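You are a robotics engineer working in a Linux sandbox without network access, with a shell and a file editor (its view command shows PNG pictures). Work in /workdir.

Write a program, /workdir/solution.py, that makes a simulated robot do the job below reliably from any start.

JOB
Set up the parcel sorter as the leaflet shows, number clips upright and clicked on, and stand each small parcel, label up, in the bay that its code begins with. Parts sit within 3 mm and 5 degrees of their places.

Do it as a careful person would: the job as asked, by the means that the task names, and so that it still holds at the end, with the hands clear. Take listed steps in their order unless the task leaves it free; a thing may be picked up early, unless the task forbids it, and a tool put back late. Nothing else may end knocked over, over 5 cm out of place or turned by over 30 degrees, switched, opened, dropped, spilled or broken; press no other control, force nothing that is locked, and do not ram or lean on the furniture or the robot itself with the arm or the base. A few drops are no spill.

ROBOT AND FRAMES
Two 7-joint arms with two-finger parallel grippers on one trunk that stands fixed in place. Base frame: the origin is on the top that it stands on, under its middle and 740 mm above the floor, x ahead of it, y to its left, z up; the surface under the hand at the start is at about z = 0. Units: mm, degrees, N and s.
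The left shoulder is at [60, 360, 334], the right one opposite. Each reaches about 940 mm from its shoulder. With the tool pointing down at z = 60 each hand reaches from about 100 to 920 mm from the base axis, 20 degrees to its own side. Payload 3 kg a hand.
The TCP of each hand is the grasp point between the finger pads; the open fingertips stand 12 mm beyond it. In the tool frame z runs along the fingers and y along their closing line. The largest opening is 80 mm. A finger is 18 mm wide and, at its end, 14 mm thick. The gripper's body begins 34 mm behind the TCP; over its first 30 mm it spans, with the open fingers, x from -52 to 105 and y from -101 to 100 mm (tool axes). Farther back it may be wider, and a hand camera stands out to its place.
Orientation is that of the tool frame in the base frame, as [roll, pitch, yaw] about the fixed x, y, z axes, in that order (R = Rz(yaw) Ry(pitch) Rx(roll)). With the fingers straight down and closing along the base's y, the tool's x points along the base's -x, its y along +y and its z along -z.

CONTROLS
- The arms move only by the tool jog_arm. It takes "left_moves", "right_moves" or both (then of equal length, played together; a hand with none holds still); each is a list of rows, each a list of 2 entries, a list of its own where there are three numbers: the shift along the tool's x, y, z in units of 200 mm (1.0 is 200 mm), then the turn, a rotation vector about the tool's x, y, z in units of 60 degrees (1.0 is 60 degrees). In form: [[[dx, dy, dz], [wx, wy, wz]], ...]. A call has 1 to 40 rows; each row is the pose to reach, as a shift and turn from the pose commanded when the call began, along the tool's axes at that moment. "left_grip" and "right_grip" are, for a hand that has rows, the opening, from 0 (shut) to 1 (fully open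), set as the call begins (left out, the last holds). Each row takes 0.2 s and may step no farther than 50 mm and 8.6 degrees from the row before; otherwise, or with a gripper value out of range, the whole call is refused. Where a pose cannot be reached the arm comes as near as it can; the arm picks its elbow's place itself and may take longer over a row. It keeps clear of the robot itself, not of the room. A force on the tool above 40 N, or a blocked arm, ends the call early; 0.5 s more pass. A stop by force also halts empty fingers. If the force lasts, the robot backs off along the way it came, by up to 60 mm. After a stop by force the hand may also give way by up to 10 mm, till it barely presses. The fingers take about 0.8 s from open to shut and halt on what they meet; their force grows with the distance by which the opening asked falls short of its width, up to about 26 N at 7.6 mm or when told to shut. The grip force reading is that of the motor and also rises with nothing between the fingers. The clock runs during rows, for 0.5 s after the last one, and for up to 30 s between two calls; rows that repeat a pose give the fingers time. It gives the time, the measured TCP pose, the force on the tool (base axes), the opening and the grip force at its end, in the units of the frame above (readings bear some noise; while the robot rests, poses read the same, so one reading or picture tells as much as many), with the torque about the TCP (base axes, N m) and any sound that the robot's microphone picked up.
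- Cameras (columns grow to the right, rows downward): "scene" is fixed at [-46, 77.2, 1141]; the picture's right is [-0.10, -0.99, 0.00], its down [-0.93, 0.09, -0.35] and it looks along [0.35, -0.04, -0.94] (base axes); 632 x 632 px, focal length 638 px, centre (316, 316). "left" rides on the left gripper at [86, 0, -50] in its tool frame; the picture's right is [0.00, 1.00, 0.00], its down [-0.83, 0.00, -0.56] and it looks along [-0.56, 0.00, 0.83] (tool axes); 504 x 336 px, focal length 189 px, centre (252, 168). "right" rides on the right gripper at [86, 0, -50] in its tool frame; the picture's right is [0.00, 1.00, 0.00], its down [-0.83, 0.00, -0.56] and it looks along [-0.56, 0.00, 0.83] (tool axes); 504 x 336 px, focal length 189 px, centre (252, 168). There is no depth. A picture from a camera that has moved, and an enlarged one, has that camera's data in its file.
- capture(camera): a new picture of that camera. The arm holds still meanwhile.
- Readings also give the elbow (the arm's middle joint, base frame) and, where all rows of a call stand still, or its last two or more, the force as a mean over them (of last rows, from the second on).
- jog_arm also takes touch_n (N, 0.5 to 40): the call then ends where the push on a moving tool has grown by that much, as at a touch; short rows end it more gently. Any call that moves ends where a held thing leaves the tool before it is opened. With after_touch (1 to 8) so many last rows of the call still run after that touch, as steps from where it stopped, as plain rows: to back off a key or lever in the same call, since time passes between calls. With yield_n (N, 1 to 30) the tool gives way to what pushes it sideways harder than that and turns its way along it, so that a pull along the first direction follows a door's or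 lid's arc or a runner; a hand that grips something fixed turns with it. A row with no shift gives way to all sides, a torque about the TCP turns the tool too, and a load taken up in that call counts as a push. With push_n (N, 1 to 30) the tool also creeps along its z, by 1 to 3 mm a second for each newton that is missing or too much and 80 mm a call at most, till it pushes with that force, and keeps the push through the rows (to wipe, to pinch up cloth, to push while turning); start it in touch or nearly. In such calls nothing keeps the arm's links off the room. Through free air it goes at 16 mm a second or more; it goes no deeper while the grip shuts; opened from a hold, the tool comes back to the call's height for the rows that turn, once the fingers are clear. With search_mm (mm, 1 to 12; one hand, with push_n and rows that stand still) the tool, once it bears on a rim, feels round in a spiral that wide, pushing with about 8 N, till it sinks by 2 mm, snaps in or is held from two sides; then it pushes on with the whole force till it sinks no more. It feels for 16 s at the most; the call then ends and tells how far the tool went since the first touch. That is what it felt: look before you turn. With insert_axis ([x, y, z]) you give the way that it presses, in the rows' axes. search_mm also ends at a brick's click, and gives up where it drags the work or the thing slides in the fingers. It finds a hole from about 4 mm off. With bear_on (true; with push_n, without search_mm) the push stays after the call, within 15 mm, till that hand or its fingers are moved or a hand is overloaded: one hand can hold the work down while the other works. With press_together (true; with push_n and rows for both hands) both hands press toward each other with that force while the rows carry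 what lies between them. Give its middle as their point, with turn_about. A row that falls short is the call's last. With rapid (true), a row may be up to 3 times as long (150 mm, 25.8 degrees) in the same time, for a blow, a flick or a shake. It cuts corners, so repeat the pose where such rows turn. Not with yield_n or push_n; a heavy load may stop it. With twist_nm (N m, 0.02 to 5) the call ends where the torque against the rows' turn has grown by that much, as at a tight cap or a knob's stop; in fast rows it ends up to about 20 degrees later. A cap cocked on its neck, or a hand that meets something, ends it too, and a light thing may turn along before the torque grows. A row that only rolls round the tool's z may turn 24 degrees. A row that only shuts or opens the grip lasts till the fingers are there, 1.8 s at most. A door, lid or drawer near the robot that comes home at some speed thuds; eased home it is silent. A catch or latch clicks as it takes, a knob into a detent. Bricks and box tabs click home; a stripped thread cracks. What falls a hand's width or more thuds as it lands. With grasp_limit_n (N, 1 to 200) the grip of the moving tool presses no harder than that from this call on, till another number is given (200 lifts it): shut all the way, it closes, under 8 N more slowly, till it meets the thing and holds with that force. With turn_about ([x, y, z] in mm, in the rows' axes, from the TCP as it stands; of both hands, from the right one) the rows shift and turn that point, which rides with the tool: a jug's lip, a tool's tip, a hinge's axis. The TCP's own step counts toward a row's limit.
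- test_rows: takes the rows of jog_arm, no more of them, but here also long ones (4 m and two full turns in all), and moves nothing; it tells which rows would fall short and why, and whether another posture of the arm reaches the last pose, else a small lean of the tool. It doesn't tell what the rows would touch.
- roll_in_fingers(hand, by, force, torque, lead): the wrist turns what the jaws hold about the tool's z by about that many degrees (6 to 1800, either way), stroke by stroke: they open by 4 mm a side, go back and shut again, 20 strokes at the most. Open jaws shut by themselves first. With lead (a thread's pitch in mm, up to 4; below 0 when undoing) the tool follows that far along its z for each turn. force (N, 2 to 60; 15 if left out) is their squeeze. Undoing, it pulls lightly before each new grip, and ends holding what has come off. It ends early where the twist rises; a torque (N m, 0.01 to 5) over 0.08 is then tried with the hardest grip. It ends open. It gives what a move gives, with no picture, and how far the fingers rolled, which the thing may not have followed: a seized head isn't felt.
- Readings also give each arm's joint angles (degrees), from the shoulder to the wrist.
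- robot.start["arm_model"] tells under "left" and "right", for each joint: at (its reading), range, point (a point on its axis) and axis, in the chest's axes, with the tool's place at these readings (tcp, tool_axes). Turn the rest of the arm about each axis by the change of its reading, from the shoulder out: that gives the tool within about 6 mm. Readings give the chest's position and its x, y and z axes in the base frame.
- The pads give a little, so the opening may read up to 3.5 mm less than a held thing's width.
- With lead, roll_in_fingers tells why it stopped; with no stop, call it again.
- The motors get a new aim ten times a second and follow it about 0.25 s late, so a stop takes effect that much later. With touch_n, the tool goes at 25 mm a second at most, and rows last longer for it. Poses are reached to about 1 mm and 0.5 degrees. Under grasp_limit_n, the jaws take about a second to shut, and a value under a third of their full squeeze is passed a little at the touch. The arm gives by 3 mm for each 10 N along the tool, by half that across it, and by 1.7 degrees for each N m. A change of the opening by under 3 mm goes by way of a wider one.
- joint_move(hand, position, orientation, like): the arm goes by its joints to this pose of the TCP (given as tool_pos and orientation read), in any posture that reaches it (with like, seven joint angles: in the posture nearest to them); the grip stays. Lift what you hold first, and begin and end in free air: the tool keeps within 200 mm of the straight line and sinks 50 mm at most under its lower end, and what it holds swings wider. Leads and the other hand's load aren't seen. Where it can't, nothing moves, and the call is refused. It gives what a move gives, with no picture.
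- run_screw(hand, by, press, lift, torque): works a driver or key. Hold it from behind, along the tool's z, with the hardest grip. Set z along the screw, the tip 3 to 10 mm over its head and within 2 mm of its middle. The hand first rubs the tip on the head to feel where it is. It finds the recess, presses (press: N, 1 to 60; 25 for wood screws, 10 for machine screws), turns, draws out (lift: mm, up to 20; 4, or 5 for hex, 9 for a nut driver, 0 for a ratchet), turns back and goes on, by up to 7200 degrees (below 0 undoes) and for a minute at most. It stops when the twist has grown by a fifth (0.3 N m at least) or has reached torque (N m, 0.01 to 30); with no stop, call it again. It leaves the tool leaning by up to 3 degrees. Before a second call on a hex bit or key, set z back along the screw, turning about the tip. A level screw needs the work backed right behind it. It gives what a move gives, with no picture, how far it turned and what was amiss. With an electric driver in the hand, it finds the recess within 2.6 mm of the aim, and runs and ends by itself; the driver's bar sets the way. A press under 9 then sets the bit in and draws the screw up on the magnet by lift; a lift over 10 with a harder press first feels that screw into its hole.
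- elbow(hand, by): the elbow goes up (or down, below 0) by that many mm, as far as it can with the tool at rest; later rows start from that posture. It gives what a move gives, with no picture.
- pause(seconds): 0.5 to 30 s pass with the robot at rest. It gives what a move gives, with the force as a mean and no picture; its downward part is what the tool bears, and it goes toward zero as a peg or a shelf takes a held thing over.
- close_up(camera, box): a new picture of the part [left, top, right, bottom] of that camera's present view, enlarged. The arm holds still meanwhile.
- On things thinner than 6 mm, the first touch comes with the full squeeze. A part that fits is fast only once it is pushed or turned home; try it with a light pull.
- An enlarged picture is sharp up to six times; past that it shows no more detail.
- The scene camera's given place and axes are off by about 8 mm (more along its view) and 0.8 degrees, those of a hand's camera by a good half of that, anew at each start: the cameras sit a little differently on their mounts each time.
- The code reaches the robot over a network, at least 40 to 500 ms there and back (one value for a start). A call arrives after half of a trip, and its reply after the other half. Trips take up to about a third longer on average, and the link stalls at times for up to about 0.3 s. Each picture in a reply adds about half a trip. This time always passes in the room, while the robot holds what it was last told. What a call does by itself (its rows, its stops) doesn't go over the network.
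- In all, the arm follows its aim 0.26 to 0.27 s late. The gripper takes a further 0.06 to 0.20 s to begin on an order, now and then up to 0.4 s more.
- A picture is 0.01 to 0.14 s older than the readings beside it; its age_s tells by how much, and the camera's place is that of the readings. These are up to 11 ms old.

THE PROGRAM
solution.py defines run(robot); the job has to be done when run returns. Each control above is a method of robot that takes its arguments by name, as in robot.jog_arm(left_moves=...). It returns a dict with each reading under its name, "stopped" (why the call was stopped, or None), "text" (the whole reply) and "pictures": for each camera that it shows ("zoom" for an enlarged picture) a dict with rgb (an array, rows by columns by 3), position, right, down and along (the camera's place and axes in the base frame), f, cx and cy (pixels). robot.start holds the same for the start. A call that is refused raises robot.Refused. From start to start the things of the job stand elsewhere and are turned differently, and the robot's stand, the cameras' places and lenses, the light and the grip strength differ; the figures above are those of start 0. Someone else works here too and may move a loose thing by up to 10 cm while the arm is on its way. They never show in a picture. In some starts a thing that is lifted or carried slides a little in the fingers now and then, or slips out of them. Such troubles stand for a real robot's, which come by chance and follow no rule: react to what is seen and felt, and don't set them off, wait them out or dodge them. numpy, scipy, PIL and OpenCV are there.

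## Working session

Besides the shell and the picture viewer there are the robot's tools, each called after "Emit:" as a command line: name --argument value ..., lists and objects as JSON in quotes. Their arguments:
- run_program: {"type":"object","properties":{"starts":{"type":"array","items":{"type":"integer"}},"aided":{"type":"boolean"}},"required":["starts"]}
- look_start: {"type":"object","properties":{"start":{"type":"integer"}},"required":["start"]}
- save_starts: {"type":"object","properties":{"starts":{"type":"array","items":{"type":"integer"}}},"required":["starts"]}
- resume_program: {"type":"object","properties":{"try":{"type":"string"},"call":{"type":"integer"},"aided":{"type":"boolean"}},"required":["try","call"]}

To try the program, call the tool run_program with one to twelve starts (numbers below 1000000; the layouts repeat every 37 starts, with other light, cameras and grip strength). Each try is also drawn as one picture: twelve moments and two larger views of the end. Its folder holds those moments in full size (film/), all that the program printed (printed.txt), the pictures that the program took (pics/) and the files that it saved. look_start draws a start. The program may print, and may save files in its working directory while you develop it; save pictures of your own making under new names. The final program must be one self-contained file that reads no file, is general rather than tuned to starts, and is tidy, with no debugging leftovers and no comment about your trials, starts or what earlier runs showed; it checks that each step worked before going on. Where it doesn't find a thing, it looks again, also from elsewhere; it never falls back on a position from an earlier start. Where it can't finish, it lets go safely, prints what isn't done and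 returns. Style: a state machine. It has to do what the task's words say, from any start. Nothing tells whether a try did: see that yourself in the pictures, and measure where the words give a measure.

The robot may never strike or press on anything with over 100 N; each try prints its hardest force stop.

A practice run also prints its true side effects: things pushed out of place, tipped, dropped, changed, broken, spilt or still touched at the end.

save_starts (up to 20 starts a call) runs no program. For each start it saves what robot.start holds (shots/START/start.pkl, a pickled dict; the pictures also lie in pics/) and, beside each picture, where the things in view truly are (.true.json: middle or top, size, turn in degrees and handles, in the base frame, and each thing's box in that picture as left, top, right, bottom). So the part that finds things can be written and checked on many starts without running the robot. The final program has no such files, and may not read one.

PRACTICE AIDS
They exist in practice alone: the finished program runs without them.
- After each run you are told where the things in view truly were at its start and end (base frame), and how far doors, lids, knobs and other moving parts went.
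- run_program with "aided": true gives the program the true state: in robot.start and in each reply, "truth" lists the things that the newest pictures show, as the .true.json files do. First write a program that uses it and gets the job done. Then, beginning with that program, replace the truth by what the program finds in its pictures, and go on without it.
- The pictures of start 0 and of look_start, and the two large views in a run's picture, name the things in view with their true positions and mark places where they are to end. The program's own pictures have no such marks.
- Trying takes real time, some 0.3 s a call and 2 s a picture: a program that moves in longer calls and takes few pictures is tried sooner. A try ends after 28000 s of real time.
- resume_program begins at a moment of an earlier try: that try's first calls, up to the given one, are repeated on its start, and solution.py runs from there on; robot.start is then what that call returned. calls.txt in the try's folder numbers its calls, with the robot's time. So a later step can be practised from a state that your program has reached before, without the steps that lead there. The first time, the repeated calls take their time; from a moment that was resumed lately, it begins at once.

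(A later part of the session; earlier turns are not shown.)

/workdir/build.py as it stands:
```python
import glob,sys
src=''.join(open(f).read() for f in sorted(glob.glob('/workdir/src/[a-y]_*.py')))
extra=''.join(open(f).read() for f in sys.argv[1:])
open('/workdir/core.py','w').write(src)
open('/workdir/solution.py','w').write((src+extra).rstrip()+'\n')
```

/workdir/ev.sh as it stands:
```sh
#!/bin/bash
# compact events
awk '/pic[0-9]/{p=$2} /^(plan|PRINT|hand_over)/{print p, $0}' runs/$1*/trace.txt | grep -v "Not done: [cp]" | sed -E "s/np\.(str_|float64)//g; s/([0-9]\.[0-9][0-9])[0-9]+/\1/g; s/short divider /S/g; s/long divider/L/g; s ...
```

```bash
cd /workdir && cat src/e_transfer.py
```

```text
# ---------------------------------------------------------------------------- planning the transfers

CARRY_HEIGHT = {"short divider": 78, "long divider": 78, "clip": 84, "parcel": 98}  # of a part's foot
DIVIDER_LEAN = 7.0  # how far the long divider can lean in its holder
CLIP_LEANS = {X: 30, Y: 40}  # a clip that is let go at such a lean about an axis settles on its foot
LEAFLET_GIVES = (0, 12, 26)  # how far the hand may ease the leaflet back to make room
PITCHES = {0: 0, 15: 1, -15: 1.2, 25: 2, -25: 2.4, 35: 3, -35: 4, 45: 4.5, -45: 5, 55: 6}  # of the tool, with costs
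PUSHER = 5.0  # the opening with which a part is pushed
FINGERTIP_SWEEP = np.array([(x, y, 12) for x in (-9, 0, 9) for y in np.linspace(-0.5, 0.5, 25)])  # y in openings
DEAR = 11.0  # a transfer that costs more is only made if nothing better is found
AWKWARD = 10.0  # for a pick that costs more, it may be better to make room or to push the part first
HOPELESS = 20.0  # the cost that stands for no way at all
MEETING_PLACES = ((330, 0, 250), (400, 0, 380))  # where one hand can pass a divider to the other
NEAR = 220.0  # parts that are closer together can be in the way of taking each other

# The turns that lay a box on each of its faces, upright first.
RESTS = [np.eye(3), turn(X, 90), turn(X, -90), turn(Y, 90), turn(Y, -90), turn(X, 180)]


@dataclass(eq=False)
class Grasp:
    tool: np.ndarray  # in the part's frame
    width: float
    cost: float
    tip: np.ndarray = field(default_factory=pose)  # how the part moves as the fingers shut, in its frame
    exact: bool = True


@dataclass(eq=False)
class Stance:
    """How an arm stands to take or leave a part: it comes straight down from hover to tool."""
    hand: object
    tool: np.ndarray
    up: np.ndarray  # aslant, for a part that leans
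    lift: float
    joints: np.ndarray
    park: tuple  # where the other arm waits
    opening: float
    cost: float

    @property
    def hover(self):
        return shifted(self.tool, self.up * self.lift)


@dataclass(eq=False)
class Transfer:
    part: Part
    grasp: Grasp
    pick: Stance
    goal: np.ndarray
    put: Stance
    cost: float
    final: bool = False
    give: float = 0
    onward: object = None  # the transfer of the other hand, where that takes the part over at the goal


def resting(part, rotation, x, y, level=0.0):
    return pose((x, y, level + np.abs(rotation[Z]) @ part.size / 2), rotation)


def upwards(at):
    """The direction of that axis of a pose which is nearest to the vertical, scaled to rise by 1."""
    axis = at[:3, np.argmax(np.abs(at[Z, :3]))]
    return axis / axis[Z]


def laid_flat(part, at, level=0.0):
    """The pose of a leaning part once it has dropped on its face."""
    righting = Rotation.align_vectors([(0, 0, 1)], [upwards(at)])[0].as_matrix()
    return resting(part, righting @ at[:3, :3], *at[:2, 3], level)


def turns_needed(part, rotation):
    """How many transfers it takes to stand a part upright; each turns it about the line between the fingers."""
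    if rotation[Z, Z] > 0.7:
        return 0
    return 1 if abs(rotation[Z, X]) > 0.7 or (part.kind == "clip" and rotation[Z, Z] > -0.7) else 2


def next_rests(part, at, turning):
    """The rotations in which a part can be left after a transfer that turns it nearer to upright, or does not."""
    left = turns_needed(part, at) - turning
    rests = [rest for rest in RESTS if turns_needed(part, rest) == left]
    if turning and part.kind == "clip":  # the hand cannot lean far enough so low down
        return [rest @ turn(axis, side * lean) for rest in rests for axis, lean in CLIP_LEANS.items()
                for side in (1, -1) if abs(rest[Z, axis]) < 0.5 and (axis == X or not left)]
    return rests


def grasps(part, at, few=False):
    """Ways to hold a part that rests at this pose, the most natural first; few leaves out the in-between ones."""
    up_axis = np.argmax(np.abs(at[Z, :3]))
    up, height = np.eye(3)[up_axis] * np.sign(at[Z, up_axis]), part.size[up_axis]
    if part.is_divider and up_axis == Z:
        depths = {6: 0, 0: 0.5, -3: 1}
        offsets = {0: 0, 25: 1, 50: 2.5} if part.kind == "short divider" else {0: 0, 30: 1, 60: 3}
    elif part.is_divider:  # near an end, so that the other hand can take it over
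        depths, offsets = {-8.5: 0, -10.5: 1.5}, {offset: abs(offset - 80) / 20 for offset in range(36, 145, 6)}
    elif part.kind == "clip":
        depths, offsets = {4: 0, 1.5: 0.3, -2: 1}, {0: 0, 5: 1}
    else:
        depths, offsets = {10: 0, 4: 0.3, 0: 0.6, -2.5: 1.2}, {0: 0, 6: 0.2, 18: 1.5, 30: 3}
    if few:
        depths, offsets = ({key: costs[key] for key in (min(costs), max(costs))} for costs in (depths, offsets))
    found = []
    for axis, side in itertools.product(range(3), (1, -1)):
        if axis == up_axis or part.size[axis] > FULLY_OPEN - 3:
            continue
        across = np.eye(3)[axis] * side
        level = np.column_stack([np.cross(up, across), across, -up])
        for depth, offset, pitch in itertools.product(depths, {*offsets, *(-o for o in offsets)}, PITCHES):
            if abs(offset) + 8 <= np.abs(level[:, X]) @ part.size / 2:
                tool = pose(up * (height / 2 - depth) + level[:, X] * offset, level @ turn(Y, pitch))
                found.append(Grasp(tool, part.size[axis], depths[depth] + offsets[abs(offset)] + PITCHES[pitch]))
    if part.is_divider and up_axis == Z:
        foot, lean = pose(-up * height / 2), np.degrees(np.arctan(at[Z, Y] / at[Z, Z]))
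        leans = [-lean] if abs(lean) > 10 else [DIVIDER_LEAN, -DIVIDER_LEAN] * (part.kind == "long divider")
        found += [Grasp(g.tool, g.width, g.cost + 0.5, foot @ pose(rotation=turn(X, lean)) @ inverse(foot))
                  for g in found for lean in leans]
    return sorted(found, key=lambda grasp: grasp.cost)


def rough_grasps(part, at, step=15):
    """Grasps of a clip askew or off its middle, which do to get it out of a tight place."""
    found, top = [], at[Z, 3] + np.abs(at[Z, :3]) @ part.size / 2
    leans = [(pitch, back) for pitch in PITCHES for back in (0, 9) if 2 * back <= abs(pitch) < 40]
    for yaw, depth, (pitch, back) in itertools.product(range(0, 360, step), (4, -2), leans * (part.kind == "clip")):
        leaning = pose((back * np.sign(pitch), 0, 0), DOWN @ turn(Y, pitch))
        tool = inverse(at) @ flat(*at[:2, 3], top - depth, yaw) @ leaning
        for shift in (0, 20, -20):
            cost = 3 + (depth < 0) + PITCHES[pitch] + back / 4 + abs(shift) / 15
            found.append(Grasp(tool, 24, cost, pose(tool[:3, Y] * shift), exact=False))
    return sorted(found, key=lambda grasp: grasp.cost)


def pushers(part, at, way, step):
    """Tool poses behind a part from which the fingers can push it this way, with their costs, cheapest first."""
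    top = at[Z, 3] + np.abs(at[Z, :3]) @ part.size / 2
    behind = at[:3, 3] * (1, 1, 0) - way * (np.abs(way @ at[:3, :3]) @ part.size / 2 + 5)
    path, found = flat(*behind, np.degrees(np.arctan2(way[Y], way[X]))), []
    for tilt, towards, spin in itertools.product(np.arange(0, 61, step / 2), range(0, 360, step), range(0, 360, step)):
        rotation = turn(Z, towards) @ turn(Y, tilt) @ turn(Z, spin - towards) @ DOWN
        fingers = finger_points(PUSHER) @ rotation.T
        height = max(max(top - 16, 2) - fingers[:, Z].min(), 5.5 - (PALM @ rotation[Z]).min())
        if (tilt or not towards) and height + fingers[:, Z].min() < max(top - 7, 3):
            fingers = fingers[height + fingers[:, Z] < top + 2]
            ahead = fingers[:, X].max()
            front = fingers[fingers[:, X] > ahead - 2.5, Y]
            tool = path @ pose((-ahead, -(front.min() + front.max()) / 2, height), rotation)
            found.append((tool, tilt / 12 + 2 * max(0, 1 - np.ptp(front) / 24)))
    return sorted(found, key=lambda pusher: pusher[1])


class Planner:
    """Decides which part is moved next, with which grasp and to where."""

    def __init__(self, navigator):
        self.navigator, self.world, self.hands = navigator, navigator.world, navigator.hands

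    def room(self, part, at, tool, obstacles, plays=(9, 6, 4, 2.5, 1.5), least_gap=0.3, width=None):
        """The opening and a cost for tightness, or None where the gripper does not fit."""
        palm = apply(tool, PALM)
        if palm[:, Z].min() < 5 or apply(tool, finger_points(20))[:, Z].min() < 1.4:
            return None
        palm_gap = obstacles.clearance(palm, enough=14)
        if palm_gap < 2.5 or (np.abs(apply(inverse(at), palm)) < part.size / 2 + 3).all(1).any():
            return None
        if width is None:
            width = 2 * np.abs(apply(inverse(tool) @ at, corners(part.size))[:, Y]).max()
        options = []
        for play in plays:
            opening = round(min(width + 2 * play, FULLY_OPEN), 1)
            gap = obstacles.clearance(apply(tool, finger_points(opening)), enough=6)
            if gap > least_gap:
                tightness = (6 - gap) * 0.5 + max(0, min(6, plays[0]) - play) * 0.4
                options.append((tightness + 3 * max(0, least_gap + 1.2 - min(gap, play)), opening))
            if gap == 6:
                break
        if not options:
            return None
        cost, opening = min(options)
        return opening, cost + (14 - palm_gap) * 0.25

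    @staticmethod
    def straddles(part, at, tool, opening, obstacles):
        """Whether the fingers would shut on something else together with the part."""
        swept = apply(tool, FINGERTIP_SWEEP * (1, opening, 1))
        beside = (np.abs(apply(inverse(at), swept)) > part.size / 2 + 1).any(1)
        return beside.any() and obstacles.clearance(swept[beside], enough=1) < -0.5

    def stance(self, hand, part, at, tool, room, obstacles, limit, then=()):
        """How an arm can stand for a tool pose at a cost under the limit, or None."""
        opening, cost = room[0], room[1] + part.misgivings(hand, tool)
        up = upwards(at) if at is part.pose and abs(upwards(at) @ tool[:3, Y]) < 0.1 else np.eye(3)[Z]
        usual = max(45, CARRY_HEIGHT[part.kind] - apply(at, corners(part.size))[:, Z].min())
        for lift, extra in ((usual, 0), (48, 1.5))[:1 + (usual > 55)]:
            tools = [shifted(tool, up * lift), shifted(tool, up * lift / 2), *then, tool]
            found = cost + extra < limit and self.navigator.posture(hand, tools, obstacles, limit - cost - extra)
            if found:
                joints, park, strain = found
                return Stance(hand, tool, up, lift, joints, park, opening, cost + extra + strain)
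        return None

    def picks(self, part, at, grasp, obstacles, limit):
        """The stances, of either hand and under the limit, for taking a part with a grasp."""
        tool = at @ grasp.tip @ grasp.tool
        able = [hand for hand in self.hands if hand.within_reach(tool)]
        room = able and self.room(part, at, tool, obstacles)
        for hand in able if room and not self.straddles(part, at, tool, room[0], obstacles) else ():
            cost = room[1] + grasp.cost + 0.4 * (hand.parked is not None)
            stance = self.stance(hand, part, at, tool, (room[0], cost), obstacles, limit)
            if stance:
                yield stance

    def easiest(self, part, at, candidates, obstacles, limit):
        """The cheapest grasp and stance under the limit, or None."""
        best = None
        for grasp in candidates:
            for stance in self.picks(part, at, grasp, obstacles, limit) if grasp.cost + 1 < limit else ():
                if stance.cost < limit:
                    best, limit = (grasp, stance), stance.cost
        return best

    def hardness(self, part, at, obstacles, limit=HOPELESS):
        """About the cost of the easiest pick, up to the limit."""
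        pick = self.easiest(part, at, grasps(part, at, few=True) + rough_grasps(part, at, 30), obstacles, limit)
        return pick[1].cost if pick else limit

    def tightness(self, part, obstacles):
        """The cost of the easiest way to fit the part in its place."""
        place, least = part.places(self.world.tray)[0], HOPELESS
        for grasp, hand in itertools.product(grasps(part, place, few=True), self.hands):
            stance = grasp.cost + 0.5 < least and self.put(hand, part, place, grasp, obstacles, least - grasp.cost)
            if stance:
                least = min(least, grasp.cost + stance.cost)
        return least

    def crowding(self, at):
        """A cost for lying near the arms' bases, the mast or the bench's front edge."""
        room = [norm(at[:2, 3] - hand.arm.shoulder[:2]) - 300 for hand in self.hands]
        return -np.minimum(0, room + [norm(at[:2, 3]) - 180, at[X, 3] - 130]).sum() / 20

    def put(self, hand, part, goal, grasp, obstacles, limit):
        tool = goal @ grasp.tool
        able = tool[Z, Z] < -0.5 and hand.within_reach(tool)
        room = able and self.room(part, goal, tool, obstacles, (4, 2.5, 1.5), -1.5)
        return self.stance(hand, part, goal, tool, room, obstacles, limit) if room else None

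    def cheapest(self, part, picks, goals, obstacles, limit):
        """The best transfer under the limit from one of the picks to one of the goals, or None."""
        best = None
        for (grasp, pick), goal in itertools.product(picks, goals):
            put = pick.cost < limit and self.put(pick.hand, part, goal, grasp, obstacles, limit - pick.cost)
            cost = pick.cost + put.cost + norm(put.joints - pick.joints) / 200 if put else np.inf
            if cost < limit:
                best, limit = Transfer(part, grasp, pick, goal, put, cost), cost
        return best

    def direct(self, part, at, obstacles, limit=HOPELESS):
        """The best way to fit an upright part with a single grasp, or None."""
        best, places = None, part.places(self.world.tray)
        for grasp in grasps(part, at):
            if grasp.cost + 2.5 > limit:
                break
            picks = [(grasp, stance) for stance in self.picks(part, at, grasp, obstacles, limit)]
            transfer = self.cheapest(part, picks, places, obstacles, limit)
            if transfer:
                best, limit = replace(transfer, final=True), transfer.cost
        return best

    def free_spots(self, part, site):
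        """Places with room round them and away from a site, the handiest first; a part to be turned needs more room."""
        spots = lattice(260, 900, 20) + (420, 0, 0)
        gaps = self.world.obstacles([part]).add_columns(self.hands).clearance(spots[:, None], enough=200)
        gaps -= max(part.size) / 2
        reach = np.array([np.abs(norm(spots - hand.arm.shoulder * (1, 1, 0), axis=1) - 460) for hand in self.hands])
        scores = reach.min(0) / 150 + np.maximum(0, reach.max(0) - 200) / 150
        scores -= np.minimum(gaps, 85) / 25 if part.upright else np.minimum(gaps, 130) / 12
        scores += (norm(spots - part.pose[:3, 3], axis=1) + norm(spots - self.world.tray[:3, 3], axis=1)) / 600
        if site is not None:
            loose = [other for other in self.world.parts if not (other is part or other.done or other.pose is None)]
            scores += sum(1.5 * (norm(spots[:, :2] - other.pose[:2, 3], axis=1) < 0.75 * NEAR) for other in loose)
            gaps[norm(spots[:, :2] - site[:2, 3], axis=1) < NEAR] = 0
        chosen = []
        for index in np.argsort(scores):
            if gaps[index] > 25 and len(chosen) < 6 and all(norm(spots[index] - spot) > 110 for spot in chosen):
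                chosen.append(spots[index])
        return chosen

    def suited(self, part, candidates, rests):
        """The grasps with which a part can be laid on the bare table in one of the rotations."""
        ends = [resting(part, rest, 0, 0) for rest in rests]
        return [grasp for grasp in candidates if (grasp.cost < 8 or not grasp.exact) and any(
            (end @ grasp.tool)[Z, Z] < -0.5 and self.room(part, end, end @ grasp.tool, Obstacles()) for end in ends)]

    def good_picks(self, part, rests, obstacles):
        """The best pick of each sort from which the part can be laid in one of the rotations, the cheapest first."""
        sorts, at = {}, part.pose
        picks = [(grasp, stance) for grasp in self.suited(part, grasps(part, at), rests)
                 for stance in self.picks(part, at, grasp, obstacles, HOPELESS)]
        rough = self.easiest(part, at, self.suited(part, rough_grasps(part, at), rests), obstacles,
                             min([HOPELESS] + [stance.cost for _, stance in picks]))
        for grasp, stance in sorted(picks + [rough] * bool(rough), key=lambda pick: pick[1].cost):
            sort = (stance.hand, *np.round(grasp.tool[:3, Y]), *np.round(grasp.tool[:3, Z] * 3))
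            sorts.setdefault(sort, (grasp, stance))
        return list(sorts.values())

    def onward_cost(self, part, at, obstacles, limit):
        """The cost of fitting a part from a pose, or of taking it there to turn it; infinite over the limit."""
        if turns_needed(part, at):
            candidates = self.suited(part, grasps(part, at), next_rests(part, at, True))
            found = self.easiest(part, at, candidates, obstacles, limit)
            return found[1].cost if found else np.inf
        found = self.direct(part, at, obstacles, limit)
        return found.cost if found else np.inf

    def aside(self, part, obstacles, onwards=True, site=None):
        """A transfer to a free spot; onwards, to one from which the part can be fitted or is nearer to upright."""
        rests = next_rests(part, part.pose, onwards and turns_needed(part, part.pose) > 0)
        picks, best, least = self.good_picks(part, rests, obstacles), None, 40
        for count, spot in enumerate(self.free_spots(part, site) if picks else ()):
            goals = [resting(part, turn(Z, yaw) @ rest, *spot[:2]) for yaw in range(0, 360, 45) for rest in rests]
            options = filter(None, (self.cheapest(part, picks, [goal], obstacles, least) for goal in goals))
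            for transfer in sorted(options, key=lambda transfer: transfer.cost)[:4]:
                onward = self.onward_cost(part, laid_flat(part, transfer.goal), obstacles, least - transfer.cost)
                cost = transfer.cost + (onward if onwards and part.upright else min(onward, 15))
                if cost < least:
                    best, least = transfer, cost
            if best and (least < picks[0][1].cost + (7 if count < 2 else 15)):
                break
        return best and replace(best, cost=least + 2)

    def meeting(self, hands, pair, obstacles):
        """A divider's pose in the air and the stances of two hands that hold it there with these grasps, or None."""
        mean = sum(grasp.tool[:3, Z] for grasp in pair) + (1e-3, 0, 0)
        level, best, least = Rotation.align_vectors([(0, 0, -1)], [mean])[0].as_matrix(), None, HOPELESS
        for place, rotation in itertools.product(MEETING_PLACES, turn(Z, range(0, 360, 30)) @ level):
            at, stances = pose(place, rotation), []
            for hand, grasp in zip(hands, pair):
                tool = at @ grasp.tool
                found = self.navigator.posture(hand, [tool @ pose((0, 0, -45)), tool], obstacles, least)
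                stances += [Stance(hand, tool, -tool[:3, Z], 45, *found[:2], FULLY_OPEN, found[2])] if found else []
            if len(stances) == 2:
                arms = [each.hand.arm.spheres(each.joints) - np.r_[each.up * each.lift, 0] for each in stances]
                cost = sum(stance.cost for stance in stances) + max(0, 30 - sphere_gap(*arms)) / 8
                if sphere_gap(*arms) > 1.5 * LEAST_GAP and cost < least:
                    best, least = (at, *stances), cost
        return best

    def relay(self, part, obstacles):
        """A transfer in which one hand picks up a fallen divider, and the other takes it over and fits it."""
        place, best, least = part.places(self.world.tray)[0], None, 2 * HOPELESS
        if part.upright:
            return None
        picks = [(grasp, pick) for grasp in grasps(part, part.pose)
                 for pick in self.picks(part, part.pose, grasp, obstacles, HOPELESS)]
        fits = [(grasp, goal, self.put(hand, part, goal, grasp, obstacles, DEAR))
                for grasp in grasps(part, place) * bool(picks) if grasp.tool[Z, 3] < 15 and grasp.tip[Z, Z] == 1
                for goal in part.places(self.world.tray) for hand in self.hands]
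        options = [(pick.cost + second.cost + put.cost, first, pick, second, goal, put)
                   for (first, pick), (second, goal, put) in itertools.product(picks, fits)
                   if put and put.hand is not pick.hand]
        for cost, first, pick, second, goal, put in sorted(options, key=lambda option: option[0]):
            if cost + 3 > least:
                break
            roomy = sphere_gap(gripper_spheres([first.tool]), gripper_spheres([second.tool])) > 2 * LEAST_GAP
            found = roomy and self.meeting((pick.hand, put.hand), (first, second), obstacles)
            if found:
                at, giving, taking = found
                cost += (giving.cost + taking.cost) / 2
                if cost < least:
                    onward = Transfer(part, second, taking, goal, put, cost, final=True)
                    best, least = Transfer(part, first, pick, at, giving, cost, onward=onward), cost
        return best

    def pusher(self, part, way, distance, obstacles, limit, step):
        """The stance for a push, if there is one that costs less than the limit."""
        at, best = part.pose, None
        shifts = way * np.array([[0], [0.5], [1]]) * (distance + 5)
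        for tool, cost in pushers(part, at, way, step):
            if cost + 1 > limit:
                break
            if not self.navigator.clears_feet([shifted(tool, shift) for shift in shifts]):
                continue
            rooms = (self.room(part, shifted(at, s), shifted(tool, s), obstacles, (PUSHER / 2,), width=0)
                     for s in shifts)
            rooms, end = list(itertools.takewhile(bool, rooms)), shifted(tool, shifts[-1])
            for hand in self.hands if len(rooms) == len(shifts) else ():
                stance = hand.within_reach(end) and self.stance(hand, part, at, tool, (PUSHER, max(rooms)[1] + cost),
                                                                obstacles, limit, [raised(end, 40), end])
                if stance:
                    best, limit = stance, stance.cost
        return best

    def shove(self, part, obstacles, limit=np.inf, steps=(30,)):
        """A push along the table after which the part is easier to take; its cost includes that of taking it."""
        at, ends = part.pose, []
        fixed = self.world.obstacles([part]).add_columns(self.hands)
        skin = apply(at, box_surface(-part.size / 2, part.size / 2, 10))
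        least_gap = min(4, fixed.clearance(skin) - (3 if part.is_divider else 0.5))
        face = at[:3, np.argmin(np.abs(at[Z, :3]))] * (1, 1, 0)
        for angle in range(0, 360, 30):
            way, askew = turn(Z, angle) @ face / norm(face), angle % 90 > 0
            for distance in (35, 70, 110, 150, 190)[:2 if askew else 5 if part.is_divider else 3]:
                goal, gap = shifted(at, way * distance), fixed.clearance(skin + way * distance)
                if gap < least_gap or goal[X, 3] < min(at[X, 3] - 10, 90):
                    break
                if part.is_divider and gap > 3:  # nothing props it up there
                    goal = laid_flat(part, goal)
                cost = self.hardness(part, goal, obstacles) + self.crowding(goal) - self.crowding(at) + 2 * askew
                ends.append((cost + distance / 100, way, distance, goal))
        best = None
        for step, (cost, way, distance, goal) in itertools.product(steps, sorted(ends, key=lambda end: end[0])):
            if cost >= limit or (step < steps[0] and limit < HOPELESS):
                continue
            stance = self.pusher(part, way, distance, obstacles, min(2 * (limit - cost), HOPELESS), step)
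            if stance:
                limit, end = cost + stance.cost / 2, replace(stance, tool=shifted(stance.tool, way * (distance + 5)))
                best = Transfer(part, None, stance, goal, end, limit)
        return best

    def carry(self, part):
        """The best transfer that takes a part to its place, or to a spot from which it can get there."""
        world, found = self.world, []
        by_leaflet = norm(apply(inverse(world.leaflet), part.pose[:3, 3]) / (110, 330, np.inf), np.inf) < 1
        for give, straight in itertools.product(LEAFLET_GIVES[:1 + 2 * by_leaflet], (True, False)):
            obstacles = world.obstacles([part], give)
            if straight:
                stands = part.pose[Z, Z] > 0.7 if part.is_divider else part.upright
                transfer = stands and self.direct(part, part.pose, obstacles)
            else:
                transfer = self.relay(part, obstacles) if part.is_divider else self.aside(part, obstacles)
            if transfer:
                found.append(replace(transfer, give=give, cost=transfer.cost + give / 8))
                if found[-1].cost < DEAR:
                    break
        return min(found, key=lambda transfer: transfer.cost, default=None)

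    def clear_away(self, part, site):
        obstacles = self.world.obstacles([part])
        return self.aside(part, obstacles, False, site) or self.shove(part, obstacles)

    def make_room(self, part, site, measure, needed):
        """A transfer of a part that is in the way at a site, if worth it; if needed, even of a fitted parcel."""
        now = measure(self.world.obstacles([part]))
        needed = needed or now >= HOPELESS
        movable = [other for other in self.world.parts if not (other is part or other.is_divider or other.pose is None)
                   and (not other.done or (needed and other.kind == "parcel"))]
        near = sorted((other for other in movable if difference(other.pose, site)[0] < max(NEAR, part.size[X])),
                      key=lambda other: (other.done, difference(other.pose, site)[0]))
        for group in [[other] for other in near] + [near[:count] for count in range(2, len(near) + 1)]:
            gain = now - measure(self.world.obstacles([part, *group]))
            transfer = gain > 3 and self.clear_away(group[-1], site)
            if transfer and (needed or transfer.pick.cost / 2 + 2 < gain):
                return transfer
        return None

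    def plan(self, part):
        """The next transfer on behalf of a part, or None."""
        at, place = part.pose, part.places(self.world.tray)[0]
        helper = self.make_room(part, place, lambda obstacles: self.tightness(part, obstacles), False)
        transfer = helper or self.carry(part)
        if not part.upright and not part.is_divider:
            transfer = transfer or self.aside(part, self.world.obstacles([part]), onwards=False)
        if helper or (transfer and (transfer.pick.cost < AWKWARD or not part.upright)):
            return transfer
        helper = self.make_room(part, at, lambda obstacles: self.hardness(part, at, obstacles), not transfer)
        if not helper and not (part.is_divider and part.upright):
            limit, steps = (transfer.pick.cost - 6, (30,)) if transfer else (np.inf, (30, 15))
            helper = self.shove(part, self.world.obstacles([part]), limit, steps)
        skin = apply(at, corners(part.size))[:, None]
        return helper or transfer or self.make_room(part, at, lambda near: -near.clearance(skin, 0, 100).sum(), True)

    def shut_in(self, part, others):
        """The other parts that are much harder to take once this one is in its place."""
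        place, found = part.places(self.world.tray)[0], []
        for other in (other for other in others if not (other is part or other.is_divider or part.is_divider)):
            if other.pose is not None and difference(other.pose, place)[0] < NEAR:
                obstacles = self.world.obstacles([part, other])
                before = self.hardness(other, other.pose, obstacles)
                if self.hardness(other, other.pose, obstacles.add_box(place, part.size)) > max(before + 2, 6):
                    found.append(other)
        return found
```

View /workdir/runs/056_start281/film/11_1428s.png

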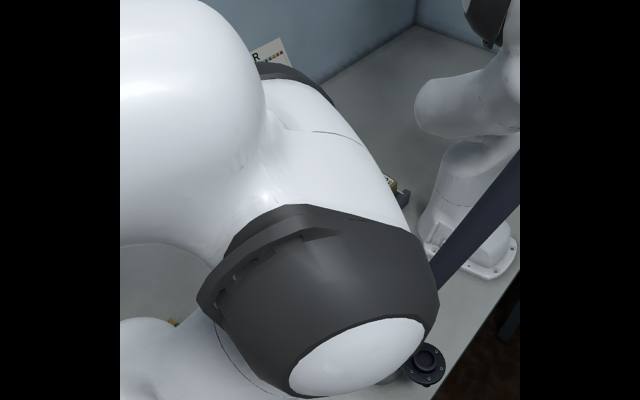

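```bash
cd /workdir && python build.py dev_log.py && cat data.py pv.py sim.py | cut -c1-260
```

```text
from core import *
import pickle,glob,types
np.set_printoptions(precision=2,suppress=True,linewidth=170)
def runs(pat='runs/012_*'): 
    for d in sorted(glob.glob(pat)): yield d,pickle.load(open(d+'/log.pkl','rb'))
def named(D,n): return [t for t in D['truth'] if t['name']==n]
def tpose(t): return flat(*t['centre'],t['yaw'])
def rect(pic,T,w,h,k):
    g=np.stack(np.meshgrid(np.arange(-w/2,w/2,k),-np.arange(-h/2,h/2,k),[0]),-1)[:,:,0]
    uv=pic.project(g@T[:3,:3].T+T[:3,3]).astype(np.float32); return cv2.remap(pic.rgb,uv[...,0],uv[...,1],cv2.INTER_CUBIC)
def mk(p,mount=np.eye(4),bal=(1,1,1)):
    f=apply(p['tool'],finger_points(p['width'])); return Picture(p,types.SimpleNamespace(mount=mount,balance=bal),(f[::2],f[1::2]))
def draw(pic,E,at,col=(255,0,255),im=None):
    im=np.clip(pic.rgb*(.6+.4*pic.free[...,None]),0,255).astype(np.uint8).copy() if im is None else im
    for u,v in pic.project(apply(at,E.facing(pic,at)[1])):
        if 0<=u<im.shape[1]-1 and 0<=v<im.shape[0]-1: im[int(v+.5),int(u+.5)]=col
    return im
def load(run):
    d=glob.glob('/workdir/runs/*'+run)[-1] if not run.startswith('runs') else run
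    return pickle.load(open(d+'/log.pkl','rb'))
def pic(D,i):
    q=dict(D['pics'][i]); q['rgb']=cv2.imdecode(q['rgb'],1); p=mk(q,q['mount'],q['balance']); p.q=q; return p
class Fake:
    def __init__(s,D):
        s.start=dict(D['start']); s.start['pictures']=pickle.load(open('/workdir/shots/0/start.pkl','rb'))['pictures']
        z=pickle.load(open('/workdir/shots/0/start.pkl','rb'))
        for k in z:
            if k.startswith(('left_','right_')): s.start[k]=z[k]
def jobof(D,w=0):
    job=Job(Fake(D)); W=job.world; W.tray,W.leaflet,P=D['worlds'][w]; W.surveyed=True
    for p,a in zip(W.parts,P): p.pose=a
    return job
import sys
from data import *
from show import sheet
D=load(sys.argv[1]); sheet([cv2.putText(pic(D,int(i)).rgb.clip(0,255).astype(np.uint8),i,(5,20),0,.7,(255,0,255),2) for i in sys.argv[2].split(',')],int(sys.argv[3]) if len(sys.argv)>3 else 3,sc=float(sys.argv[4]) if len(sys.argv)>4 else 1)
import os; os.environ['OMP_NUM_THREADS']=os.environ['OPENBLAS_NUM_THREADS']='1'
from data import *
import sys,time,multiprocessing as mp
L=pickle.load(open('layouts.pkl','rb')); D=load('016_start125'); D=dict(start=D['start'])
def mkjob(k): return jobof(dict(D,worlds=[L[k]]))
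def one(k):
    job=mkjob(k); W=job.world; P=job.planner; out=[]; t0=time.time(); n=0
    for p in W.parts: p.done=p.pose is None
    while n<40:
        todo=[p for p in W.parts if not p.done]
        if not todo: break
        todo=[p for p in todo if p.step==todo[0].step]; n+=1
        part=next((p for p in todo if not P.shut_in(p,todo)),None)
        part=part or todo[0]; shut=P.shut_in(part,[p for p in W.parts if not p.done]); T=shut and P.clear_away(shut[0],part.places(W.tray)[0])
        if T: out.append('shut')
        else: T=P.plan(part)
        nm=lambda p:'%s%d(%d,%d)'%(p.kind[0].upper(),p.number,*p.pose[:2,3])
        if T is None: out.append('FAIL '+nm(part)); part.done=True; part.pose=part.places(W.tray)[0]; continue
        if T.cost>9 or not T.final or T.give: out.append('%s%s %s%.0f+%.0f%s'%(nm(T.part),'' if T.final else ('push' if T.grasp is None else '' if T.grasp.exact else '~')+'>(%d,%d)'%tuple(T.goal[:2,3]),T.pick.hand.name[0],T.pick.cost,T.put.cost,' g%d'%T.give i
        T.part.pose=T.goal; T.part.done=T.final
        if T.give: W.leaflet=W.leaflet@flat(T.give-8,0,0)
    return '%d [%ds] '%(k,time.time()-t0)+'; '.join(out)
if __name__=='__main__':
    with mp.Pool(2) as pool:
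        for r in pool.imap(one,[int(a) for a in sys.argv[1:]] or range(37)): print(r,flush=True)
```

Emit:
run_program --starts '[281,285]'

```text
start 281: the program ran to its end; ended at 1340 s after 890 calls; force stops 0; side effects: none; picture: runs/057_start281/film.png
truly, at the start (base frame, mm): short divider middle [246.0, 152.0, 22.0], turned 0.0 degrees; short divider middle [246.0, 114.0, 22.0], turned 0.0 degrees; short divider middle [246.0, 76.0, 22.0], turned 0.0 degrees; short divider middle [246.0, 38.0, 22.0], turned 0.0 degrees; long divider middle [416.0, -195.0, 22.0], turned -90.0 degrees; small parcel middle [315.0, -697.0, 31.0], turned -136.0 degrees; small parcel middle [518.0, -610.0, 36.0], turned 57.0 degrees; small parcel middle [272.0, -581.0, 28.0], turned -99.0 degrees; small parcel middle [169.0, -485.0, 34.0], turned -59.0 degrees; small parcel middle [523.0, -492.0, 29.0], turned -18.0 degrees; small parcel middle [33.0, -548.0, 38.0], turned 103.0 degrees; number clip middle [456.0, -91.0, 10.0], turned -121.0 degrees; number clip middle [376.0, 87.0, 10.0], turned 148.0 degrees; number clip middle [365.0, -267.0, 10.0], turned -31.0 degrees; number clip middle [372.0, -20.0, 10.0], turned -49.0 degrees; number clip middle [576.0, 52.0, 10.0], turned -152.0 degrees
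truly, at the end (base frame, mm): short divider middle [260.0, -352.0, 24.0], turned 0.0 degrees; short divider middle [261.0, -247.0, 24.0], turned 0.0 degrees; short divider middle [261.0, -142.0, 24.0], turned 0.0 degrees; short divider middle [261.0, -37.0, 24.0], turned 0.0 degrees; long divider middle [261.0, -194.0, 24.0], turned -90.0 degrees; small parcel middle [296.0, -91.0, 37.0], turned -90.0 degrees; small parcel middle [297.0, -195.0, 42.0], turned -90.0 degrees; small parcel middle [296.0, -300.0, 34.0], turned -90.0 degrees; small parcel middle [225.0, -89.0, 40.0], turned -90.0 degrees; small parcel middle [225.0, -194.0, 35.0], turned -90.0 degrees; small parcel middle [225.0, -300.0, 44.0], turned -90.0 degrees; number clip middle [338.0, -62.0, 52.0], turned -90.0 degrees; number clip middle [338.0, -167.0, 52.0], turned -90.0 degrees; number clip middle [338.0, -272.0, 52.0], turned -90.0 degrees; number clip middle [184.0, -62.0, 52.0], turned -90.0 degrees; number clip middle [184.0, -167.0, 52.0], turned -90.0 degrees
Setback: the hand met something on its way to clip 3.
Setback: clip 6 does not go into its place.
off
calls 890 pics 133 t 1340.0

start 285: the program ran to its end; ended at 1229 s after 759 calls; force stops 1, the hardest at 47 N; side effects: none; picture: runs/057_start285/film.png
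truly, at the start (base frame, mm): short divider middle [246.0, 402.0, 22.0], turned 0.0 degrees; short divider middle [246.0, 364.0, 22.0], turned 0.0 degrees; short divider middle [246.0, 326.0, 22.0], turned 0.0 degrees; short divider middle [246.0, 288.0, 22.0], turned 0.0 degrees; long divider middle [416.0, 55.0, 22.0], turned -90.0 degrees; small parcel middle [225.0, -207.0, 31.0], turned 72.0 degrees; small parcel middle [430.0, -248.0, 36.0], turned -95.0 degrees; small parcel middle [306.0, -350.0, 34.0], turned 60.0 degrees; small parcel middle [539.0, -421.0, 38.0], turned 152.0 degrees; number clip middle [400.0, 288.0, 10.0], turned -156.0 degrees; number clip middle [450.0, 382.0, 10.0], turned -5.0 degrees; number clip middle [452.0, 200.0, 10.0], turned -129.0 degrees; number clip middle [369.0, 108.0, 10.0], turned 101.0 degrees; number clip middle [580.0, 391.0, 10.0], turned 106.0 degrees; number clip middle [435.0, 461.0, 10.0], turned -98.0 degrees; sorter leaflet middle [580.0, 55.0, 133.0], turned -90.0 degrees
truly, at the end (base frame, mm): short divider middle [261.0, -102.0, 24.0], turned 0.0 degrees; short divider middle [261.0, 3.0, 24.0], turned 0.0 degrees; short divider middle [262.0, 108.0, 24.0], turned 0.0 degrees; short divider middle [261.0, 213.0, 24.0], turned 0.0 degrees; long divider middle [261.0, 55.0, 24.0], turned -90.0 degrees; small parcel middle [296.0, 160.0, 37.0], turned -90.0 degrees; small parcel middle [298.0, 55.0, 42.0], turned -90.0 degrees; small parcel middle [296.0, -50.0, 34.0], turned -90.0 degrees; small parcel middle [226.0, 159.0, 40.0], turned -90.0 degrees; small parcel middle [224.0, 55.0, 35.0], turned -90.0 degrees; small parcel middle [226.0, -50.0, 44.0], turned -90.0 degrees; number clip middle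 [338.0, 188.0, 52.0], turned -90.0 degrees; number clip middle [338.0, 83.0, 52.0], turned -90.0 degrees; number clip middle [338.0, -22.0, 52.0], turned -90.0 degrees; number clip middle [184.0, 188.0, 52.0], turned -90.0 degrees; number clip middle [184.0, 83.0, 52.0], turned -90.0 degrees
Setback: the left arm does not move smoothly here.
Setback: the left arm does not reach parcel 3.
off p2:1.4
calls 759 pics 130 t 1229.4
```

```bash
cd /workdir && W=150 ./ev.sh 057_start285 | tail -14; grep -n -B12 -A8 "put SETBACK the left arm does not move" runs/057_start285/trace.txt | cut -c1-270
```

```text
pic76 the left arm does not move smoothly here.
pic79 plan clip 5 -> Tclip 5 left grasp P[ 0. 0. 12.][180. -15. -90.] cost 8.6 pick 4.5 open 46 put 2.9 open 36 
pic83 plan clip 6 -> Tclip 6 left grasp P[0. 0. 8.5][180. -15. -90.] cost 3.4 pick 1.5 open 46 put 1.4 open 36 
pic87 plan parcel 1 -> Tparcel 1 left grasp P[ 6. 0. 27.][180. 0. 0.] cost 5.5 pick 0.6 open 71 put 4.1 open 61 
pic91 plan parcel 2 -> Tparcel 2 left grasp P[ 0. 0. 26.][180. 0. 180.] cost 2.3 pick 0.1 open 67 put 1.7 open 57 
pic95 plan parcel 3 -> Tparcel 3 left grasp P[ 6. 0. 27.5][180. 0. 0.] cost 11.0 pick 8.6 open 66 put 1.2 open 56 
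pic96 the left arm does not reach parcel 3.
pic97 plan parcel 3 -> Tparcel 3 right grasp P[18. 0. 30.][180. 15. 0.] cost 12.3 pick 8.7 open 66 put 2.6 open 56 
pic101 plan parcel 4 -> Tparcel 4 left grasp P[ 6. 0. 30.][180. -25. 180.] cost 9.4 pick 3.6 open 72 put 4.9 open 57 
pic105 plan parcel 5 -> Tparcel 5 left grasp P[ 6. 0. 19.][180. 25. 180.] cost 13.8 pick 5.5 open 69 put 0.4 open 59 
pic109 plan parcel 5 -> Tparcel 5 right grasp P[ 0. 0. 29.][180. 0. 0.] cost 5.4 pick 1.6 open 69 put 3.1 open 59 
pic113 plan parcel 6 -> Tparcel 6 right grasp P[ 0. 0. 38.][180. 0. 0.] cost 3.0 pick 0.7 open 68 put 1.8 open 58 
pic129 off p2:1.4
pic129 calls 759 pics 130 t 1229.4
555-  #459 t730 jog_a l [184.9  83.   68.1] w 27.3 F [-1.9  0.1  1.4] M [-2  3  0]    
556-  #460 t731 jog_a l [184.2  82.9  65.8] w 27.3 F [-3.8 -0.1  0.1] M [ 1  2 -3]    
557-  #461 t732 jog_a l [184.2  83.1  62.3] w 27.3 F [-1.8  0.   1.2] M [-1  4  1] {'touch_n': 20}   
558-  #462 t734 jog_a l [184.3  83.2  59.9] w 27.3 F [-4.6  0.7  2.1] M [ 2  5 -1] {'touch_n': 20}   
559-  #463 t735 jog_a l [184.   82.9  59. ] w 27.3 F [0.8 0.8 0. ] M [-1  2  2] {'touch_n': 20} stopped in row 3 (left hand): the force on the tool changed by as much as was asked; the commanded pose now li  [ 117    7  -40  169   40    7 -142]
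560-  #464 t736 jog_a l [184.1  82.5  69. ] w 27.3 F [0.2 0.  0.8] M [3 1 0]    
561-  #465 pic76 close_up
562-held_pose left P[-0.1 -0.8  5.9][-179.4   -0.1   89.6] -> P[ 1.4 -0.3  6.2][-179.6   -0.2   89.9] cpu0.0
563-  #466 t737 jog_a l [181.   83.1  72.7] w 27.3 F [-0.1 -0.6  0.2] M [ 1 -4  0]    
564-  #467 t739 jog_a l [181.1  83.   70.8] w 27.3 F [-0.5  0.7 -0.2] M [ 3 -1  3]    
565-  #468 t740 jog_a l [181.1  82.1  68.7] w 27.3 F [1.  1.2 7.5] M [ 4 -3  0]    
566-  #469 t742 jog_a l [181.5  80.8  68.7] w 27.3 F [-1.3  0.3  7.1] M [12 -3  2]  stopped in row 2 (left hand): the force on the tool passed its limit at 47 N (the readings are from after the   [ 129    3  -56  171   20    8 -127]
567:put SETBACK the left arm does not move smoothly here
568-PRINT Setback: the left arm does not move smoothly here.
569-WINDING 3 [ 129.    3.  -56.  171.   20.    8. -127.] [  0.  19.  -4. 133.   2.  28.  11.] cpu0.2
570-  #470 t744 joint l [416.3 215.6 128. ] w 27.3 F [-0.2  0.  -0.2] M [ 1 -4 -1]    [ 71  -5 -51 161  14  20 -69]
571-  #471 t747 joint l [454.1 573.  219.5] w 27.3 F [ 0.3 -1.4 -0.1] M [ 1  3 -4]    [ 16 -14 -48 151   7  31 -10]
572-  #472 t750 joint l [579.6 391.2  99.7] w 27.3 F [-0.3 -0.4 -0.2] M [2 1 0]    [  1  19  -4 133   3  28  10]
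573-  #473 pic77 close_up
574-held_pose left P[-0.1 -0.8  5.9][-179.4   -0.1   89.6] -> P[ 0.5 -0.5  6.6][-179.4    0.    89.8] cpu0.0
575-  #474 t752 jog_a l [580.8 390.3 100. ] w 27.3 F [ 0.5  0.2 -0.6] M [ 2  1 -2]    
```

```bash
cd /workdir && cat src/e_planner.py
```

```text
# ---------------------------------------------------------------------------- postures and routes

LEAST_GAP = 7.0  # between the spheres of links where an arm stands


@dataclass(eq=False)
class Viewpoint:
    hand: object
    heading: float
    slope: float
    joints: np.ndarray
    park: tuple
    strain: float


def link_gap(links, obstacles):
    """The least gap that an arm's spheres keep from the bench and the things on it."""
    return np.minimum(obstacles.clearance(links[..., :3], links[..., 3]), (links[..., Z] - links[..., 3]).min(-1))


def winding_way(start, end, limits, clear):
    """A way found by growing branches at random from both ends until two can be joined, or None."""
    random = np.random.default_rng(0)
    trees = [[start]], [[end]]  # each branch lists the postures from its root on

    def nearest(tree, joints):
        return tree[norm(np.array([branch[-1] for branch in tree]) - joints, axis=1).argmin()]

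    for attempt in range(3000):
        side = attempt % 2
        aim = np.clip(start + (end - start) * random.random() + random.normal(0, 35, len(start)), *limits.T)
        branch = nearest(trees[side], aim)
        tip = branch[-1] + (aim - branch[-1]) * min(1, random.uniform(5, 40) / norm(aim - branch[-1]))
        if clear(branch[-1], tip):
            trees[side].append(branch + [tip])
            other = nearest(trees[1 - side], tip)
            if clear(tip, other[-1]):
                way = (branch + [tip] + other[::-1])[::1 - 2 * side]
                for k in range(len(way) - 2):
                    del way[k + 1:next((m for m in range(len(way) - 1, k + 1, -1) if clear(way[k], way[m])), 0)]
                return way
    return None


class Navigator:
    """Finds postures and routes that keep the arms clear of the bench and of the robot itself."""

    def __init__(self, world, hands):
        self.world, self.hands = world, hands
        self.columns = Obstacles().add_columns(hands)
        self.feet = np.vstack([LINK_SPHERES[0] + (*hand.arm.shoulder[:2], 0, 0) for hand in hands])

    def other(self, hand):
        return next(h for h in self.hands if h is not hand)

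    def parking(self, hand, spheres):
        """The park in which the other arm is best out of the way of these spheres, and the gap."""
        idle, options = self.other(hand), []
        for park in sorted(PARKS, key=lambda park: park != idle.parked):
            options.append((park, sphere_gap(idle.arm.parked_spheres(park), spheres).min()))
            if options[-1][1] > 28:
                break
        return max(options, key=lambda option: option[1])

    def clears_feet(self, tools):
        """Whether the gripper keeps off both arms' feet at all these poses."""
        return sphere_gap(gripper_spheres(tools), self.feet) >= LEAST_GAP

    def posture(self, hand, tools, obstacles, limit=np.inf):
        """Joints for the first tool pose from which the rest can be reached, a park and a strain under the limit."""
        arm, options = hand.arm, []
        if not self.clears_feet(tools):
            return None
        for tool in reversed(tools):
            options.insert(0, arm.postures(tool))
            if sum(strain.min(initial=np.inf) for _, strain in options) >= limit * len(tools):
                return None
        chains, strain = [options[0][0][::2]], options[0][1][::2]
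        for others, other_strain in options[1:]:
            steps = np.abs(chains[-1][:, None, [4, 6]] - others[:, [4, 6]]).sum(-1)
            effort = other_strain + np.maximum(0, steps - 20) / 25
            chains.append(others[effort.argmin(1)])
            strain = strain + effort.min(1)
        chains, strain, best = np.stack(chains, 1), strain / len(tools), None
        for batch in np.split(np.argsort(strain), (1, 10)):
            batch = batch[strain[batch] < limit]
            if not len(batch):
                break
            spheres = arm.spheres(chains[batch])
            own_gap = sphere_gap(spheres[..., arm.TRUNK, :], spheres[..., arm.DISTAL, :]).min(1)
            room_gap = link_gap(spheres[..., arm.LINKS, :], obstacles).min(1)
            costs = strain[batch] + np.maximum(0, 25 - own_gap) / 8 + np.maximum(0, 18 - room_gap) / 4
            usable = np.flatnonzero((own_gap > LEAST_GAP) & (room_gap > LEAST_GAP))
            for index in usable[np.argsort(costs[usable])][::3]:
                if costs[index] < limit:
                    park, gap = self.parking(hand, spheres[index])
                    cost = costs[index] + max(0, 25 - gap) / 8
                    if gap > LEAST_GAP and cost < limit:
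                        best, limit = (chains[batch[index], 0], park, cost), cost - 0.5
        return best

    def gaps(self, hand, joints, obstacles):
        """The least gap that an arm and its load keep in each of these postures."""
        arm, idle, load = hand.arm, self.other(hand), hand.load
        spheres = arm.spheres(joints)
        points = apply(arm.tool(joints), np.vstack([PALM[::3], finger_points(hand.width)[::2], load]))
        own = np.minimum(sphere_gap(spheres[:, arm.TRUNK], spheres[:, arm.DISTAL]),
                         sphere_gap(spheres, idle.arm.spheres(idle.joints)))
        # In a fast move the gripper strays from its way, so its gaps count for less.
        return np.min([0.55 * obstacles.clearance(points), 0.55 * points[..., Z].min(-1), own + 4,
                       link_gap(spheres[:, arm.LINKS], obstacles) + 4,
                       self.columns.clearance(points[:, -len(load) - 1:])], 0)

    def routes(self, hand, end, obstacles):
        """Clear ways to a posture, each as the postures to pass; the lowest and shortest come first."""
        arm, start = hand.arm, hand.joints
        ends = np.array([start, end])
        end_gaps = self.gaps(hand, ends, obstacles)

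        def lifted(joints, height):
            tool = arm.tool(joints)
            if height <= tool[Z, 3] + 5:
                return joints
            options, strain = arm.postures(raised(tool, height - tool[Z, 3]))
            return options[np.argmin(norm(options - joints, axis=1) / 30 + strain)] if len(options) else joints

        def drawn_in(joints):
            neutral = arm.upright(0, -20, 130, 70)
            neutral[[0, 6]] = joints[0] + joints[2], np.clip(joints[6] + joints[4], *arm.limits[6] + (5, -5))
            return neutral

        def clear(a, b):
            """A way has to keep a good gap, but for the stretches near an end that is itself tighter."""
            count = int(max(np.abs(b - a).max() / 5, norm(arm.tool(b) - arm.tool(a)) / 18)) + 3
            joints = np.linspace(a, b, count)
            slack = np.maximum(0, np.abs(joints[:, None] - ends).max(-1) - 12) / 3
            return (self.gaps(hand, joints, obstacles) > np.minimum(14, (end_gaps - 1.5 + slack).min(1))).all()

        low, high = sorted(arm.tool(ends)[:, Z, 3])
        ways = [[]] + [[lifted(start, z), lifted(end, z)] for z in (high, low + 45, low + 90, low + 150, 330, 420)]
        ways += [[lifted(start, z), drawn_in(start), drawn_in(end), lifted(end, z)]
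                 for z in (0, low + 70, low + 150, 330)]
        for way in dict.fromkeys(tuple(dict.fromkeys(map(tuple, [start, *way, end]))) for way in ways):
            stops = np.array(way)
            if all(map(clear, stops, stops[1:])):
                yield stops[1:]
        way = end_gaps.min() > -10 and winding_way(start, end, arm.limits + (6, -6), clear)
        if way:
            yield way[1:]

    def viewpoints(self, hand, target, distance, headings=range(0, 360, 30), slopes=(85, 70, 55, 40)):
        """Postures from which the hand's camera looks at a point."""
        obstacles = self.world.obstacles()
        for slope, heading in itertools.product(slopes, headings):
            camera = turn(Z, heading) @ DOWN @ turn(Y, slope - 90) @ turn(Z, 90) @ turn(X, -8)
            sight = turn(Z, heading) @ turn(Y, slope) @ (distance, 0, 0)
            tool = pose(target - sight, camera) @ inverse(hand.lens)
            if hand.within_reach(tool) and obstacles.clearance(apply(tool, np.vstack([PALM, finger_points(80)]))) > 20:
                found = self.posture(hand, [tool], obstacles)
                if found:
                    yield Viewpoint(hand, heading, slope, *found)
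```

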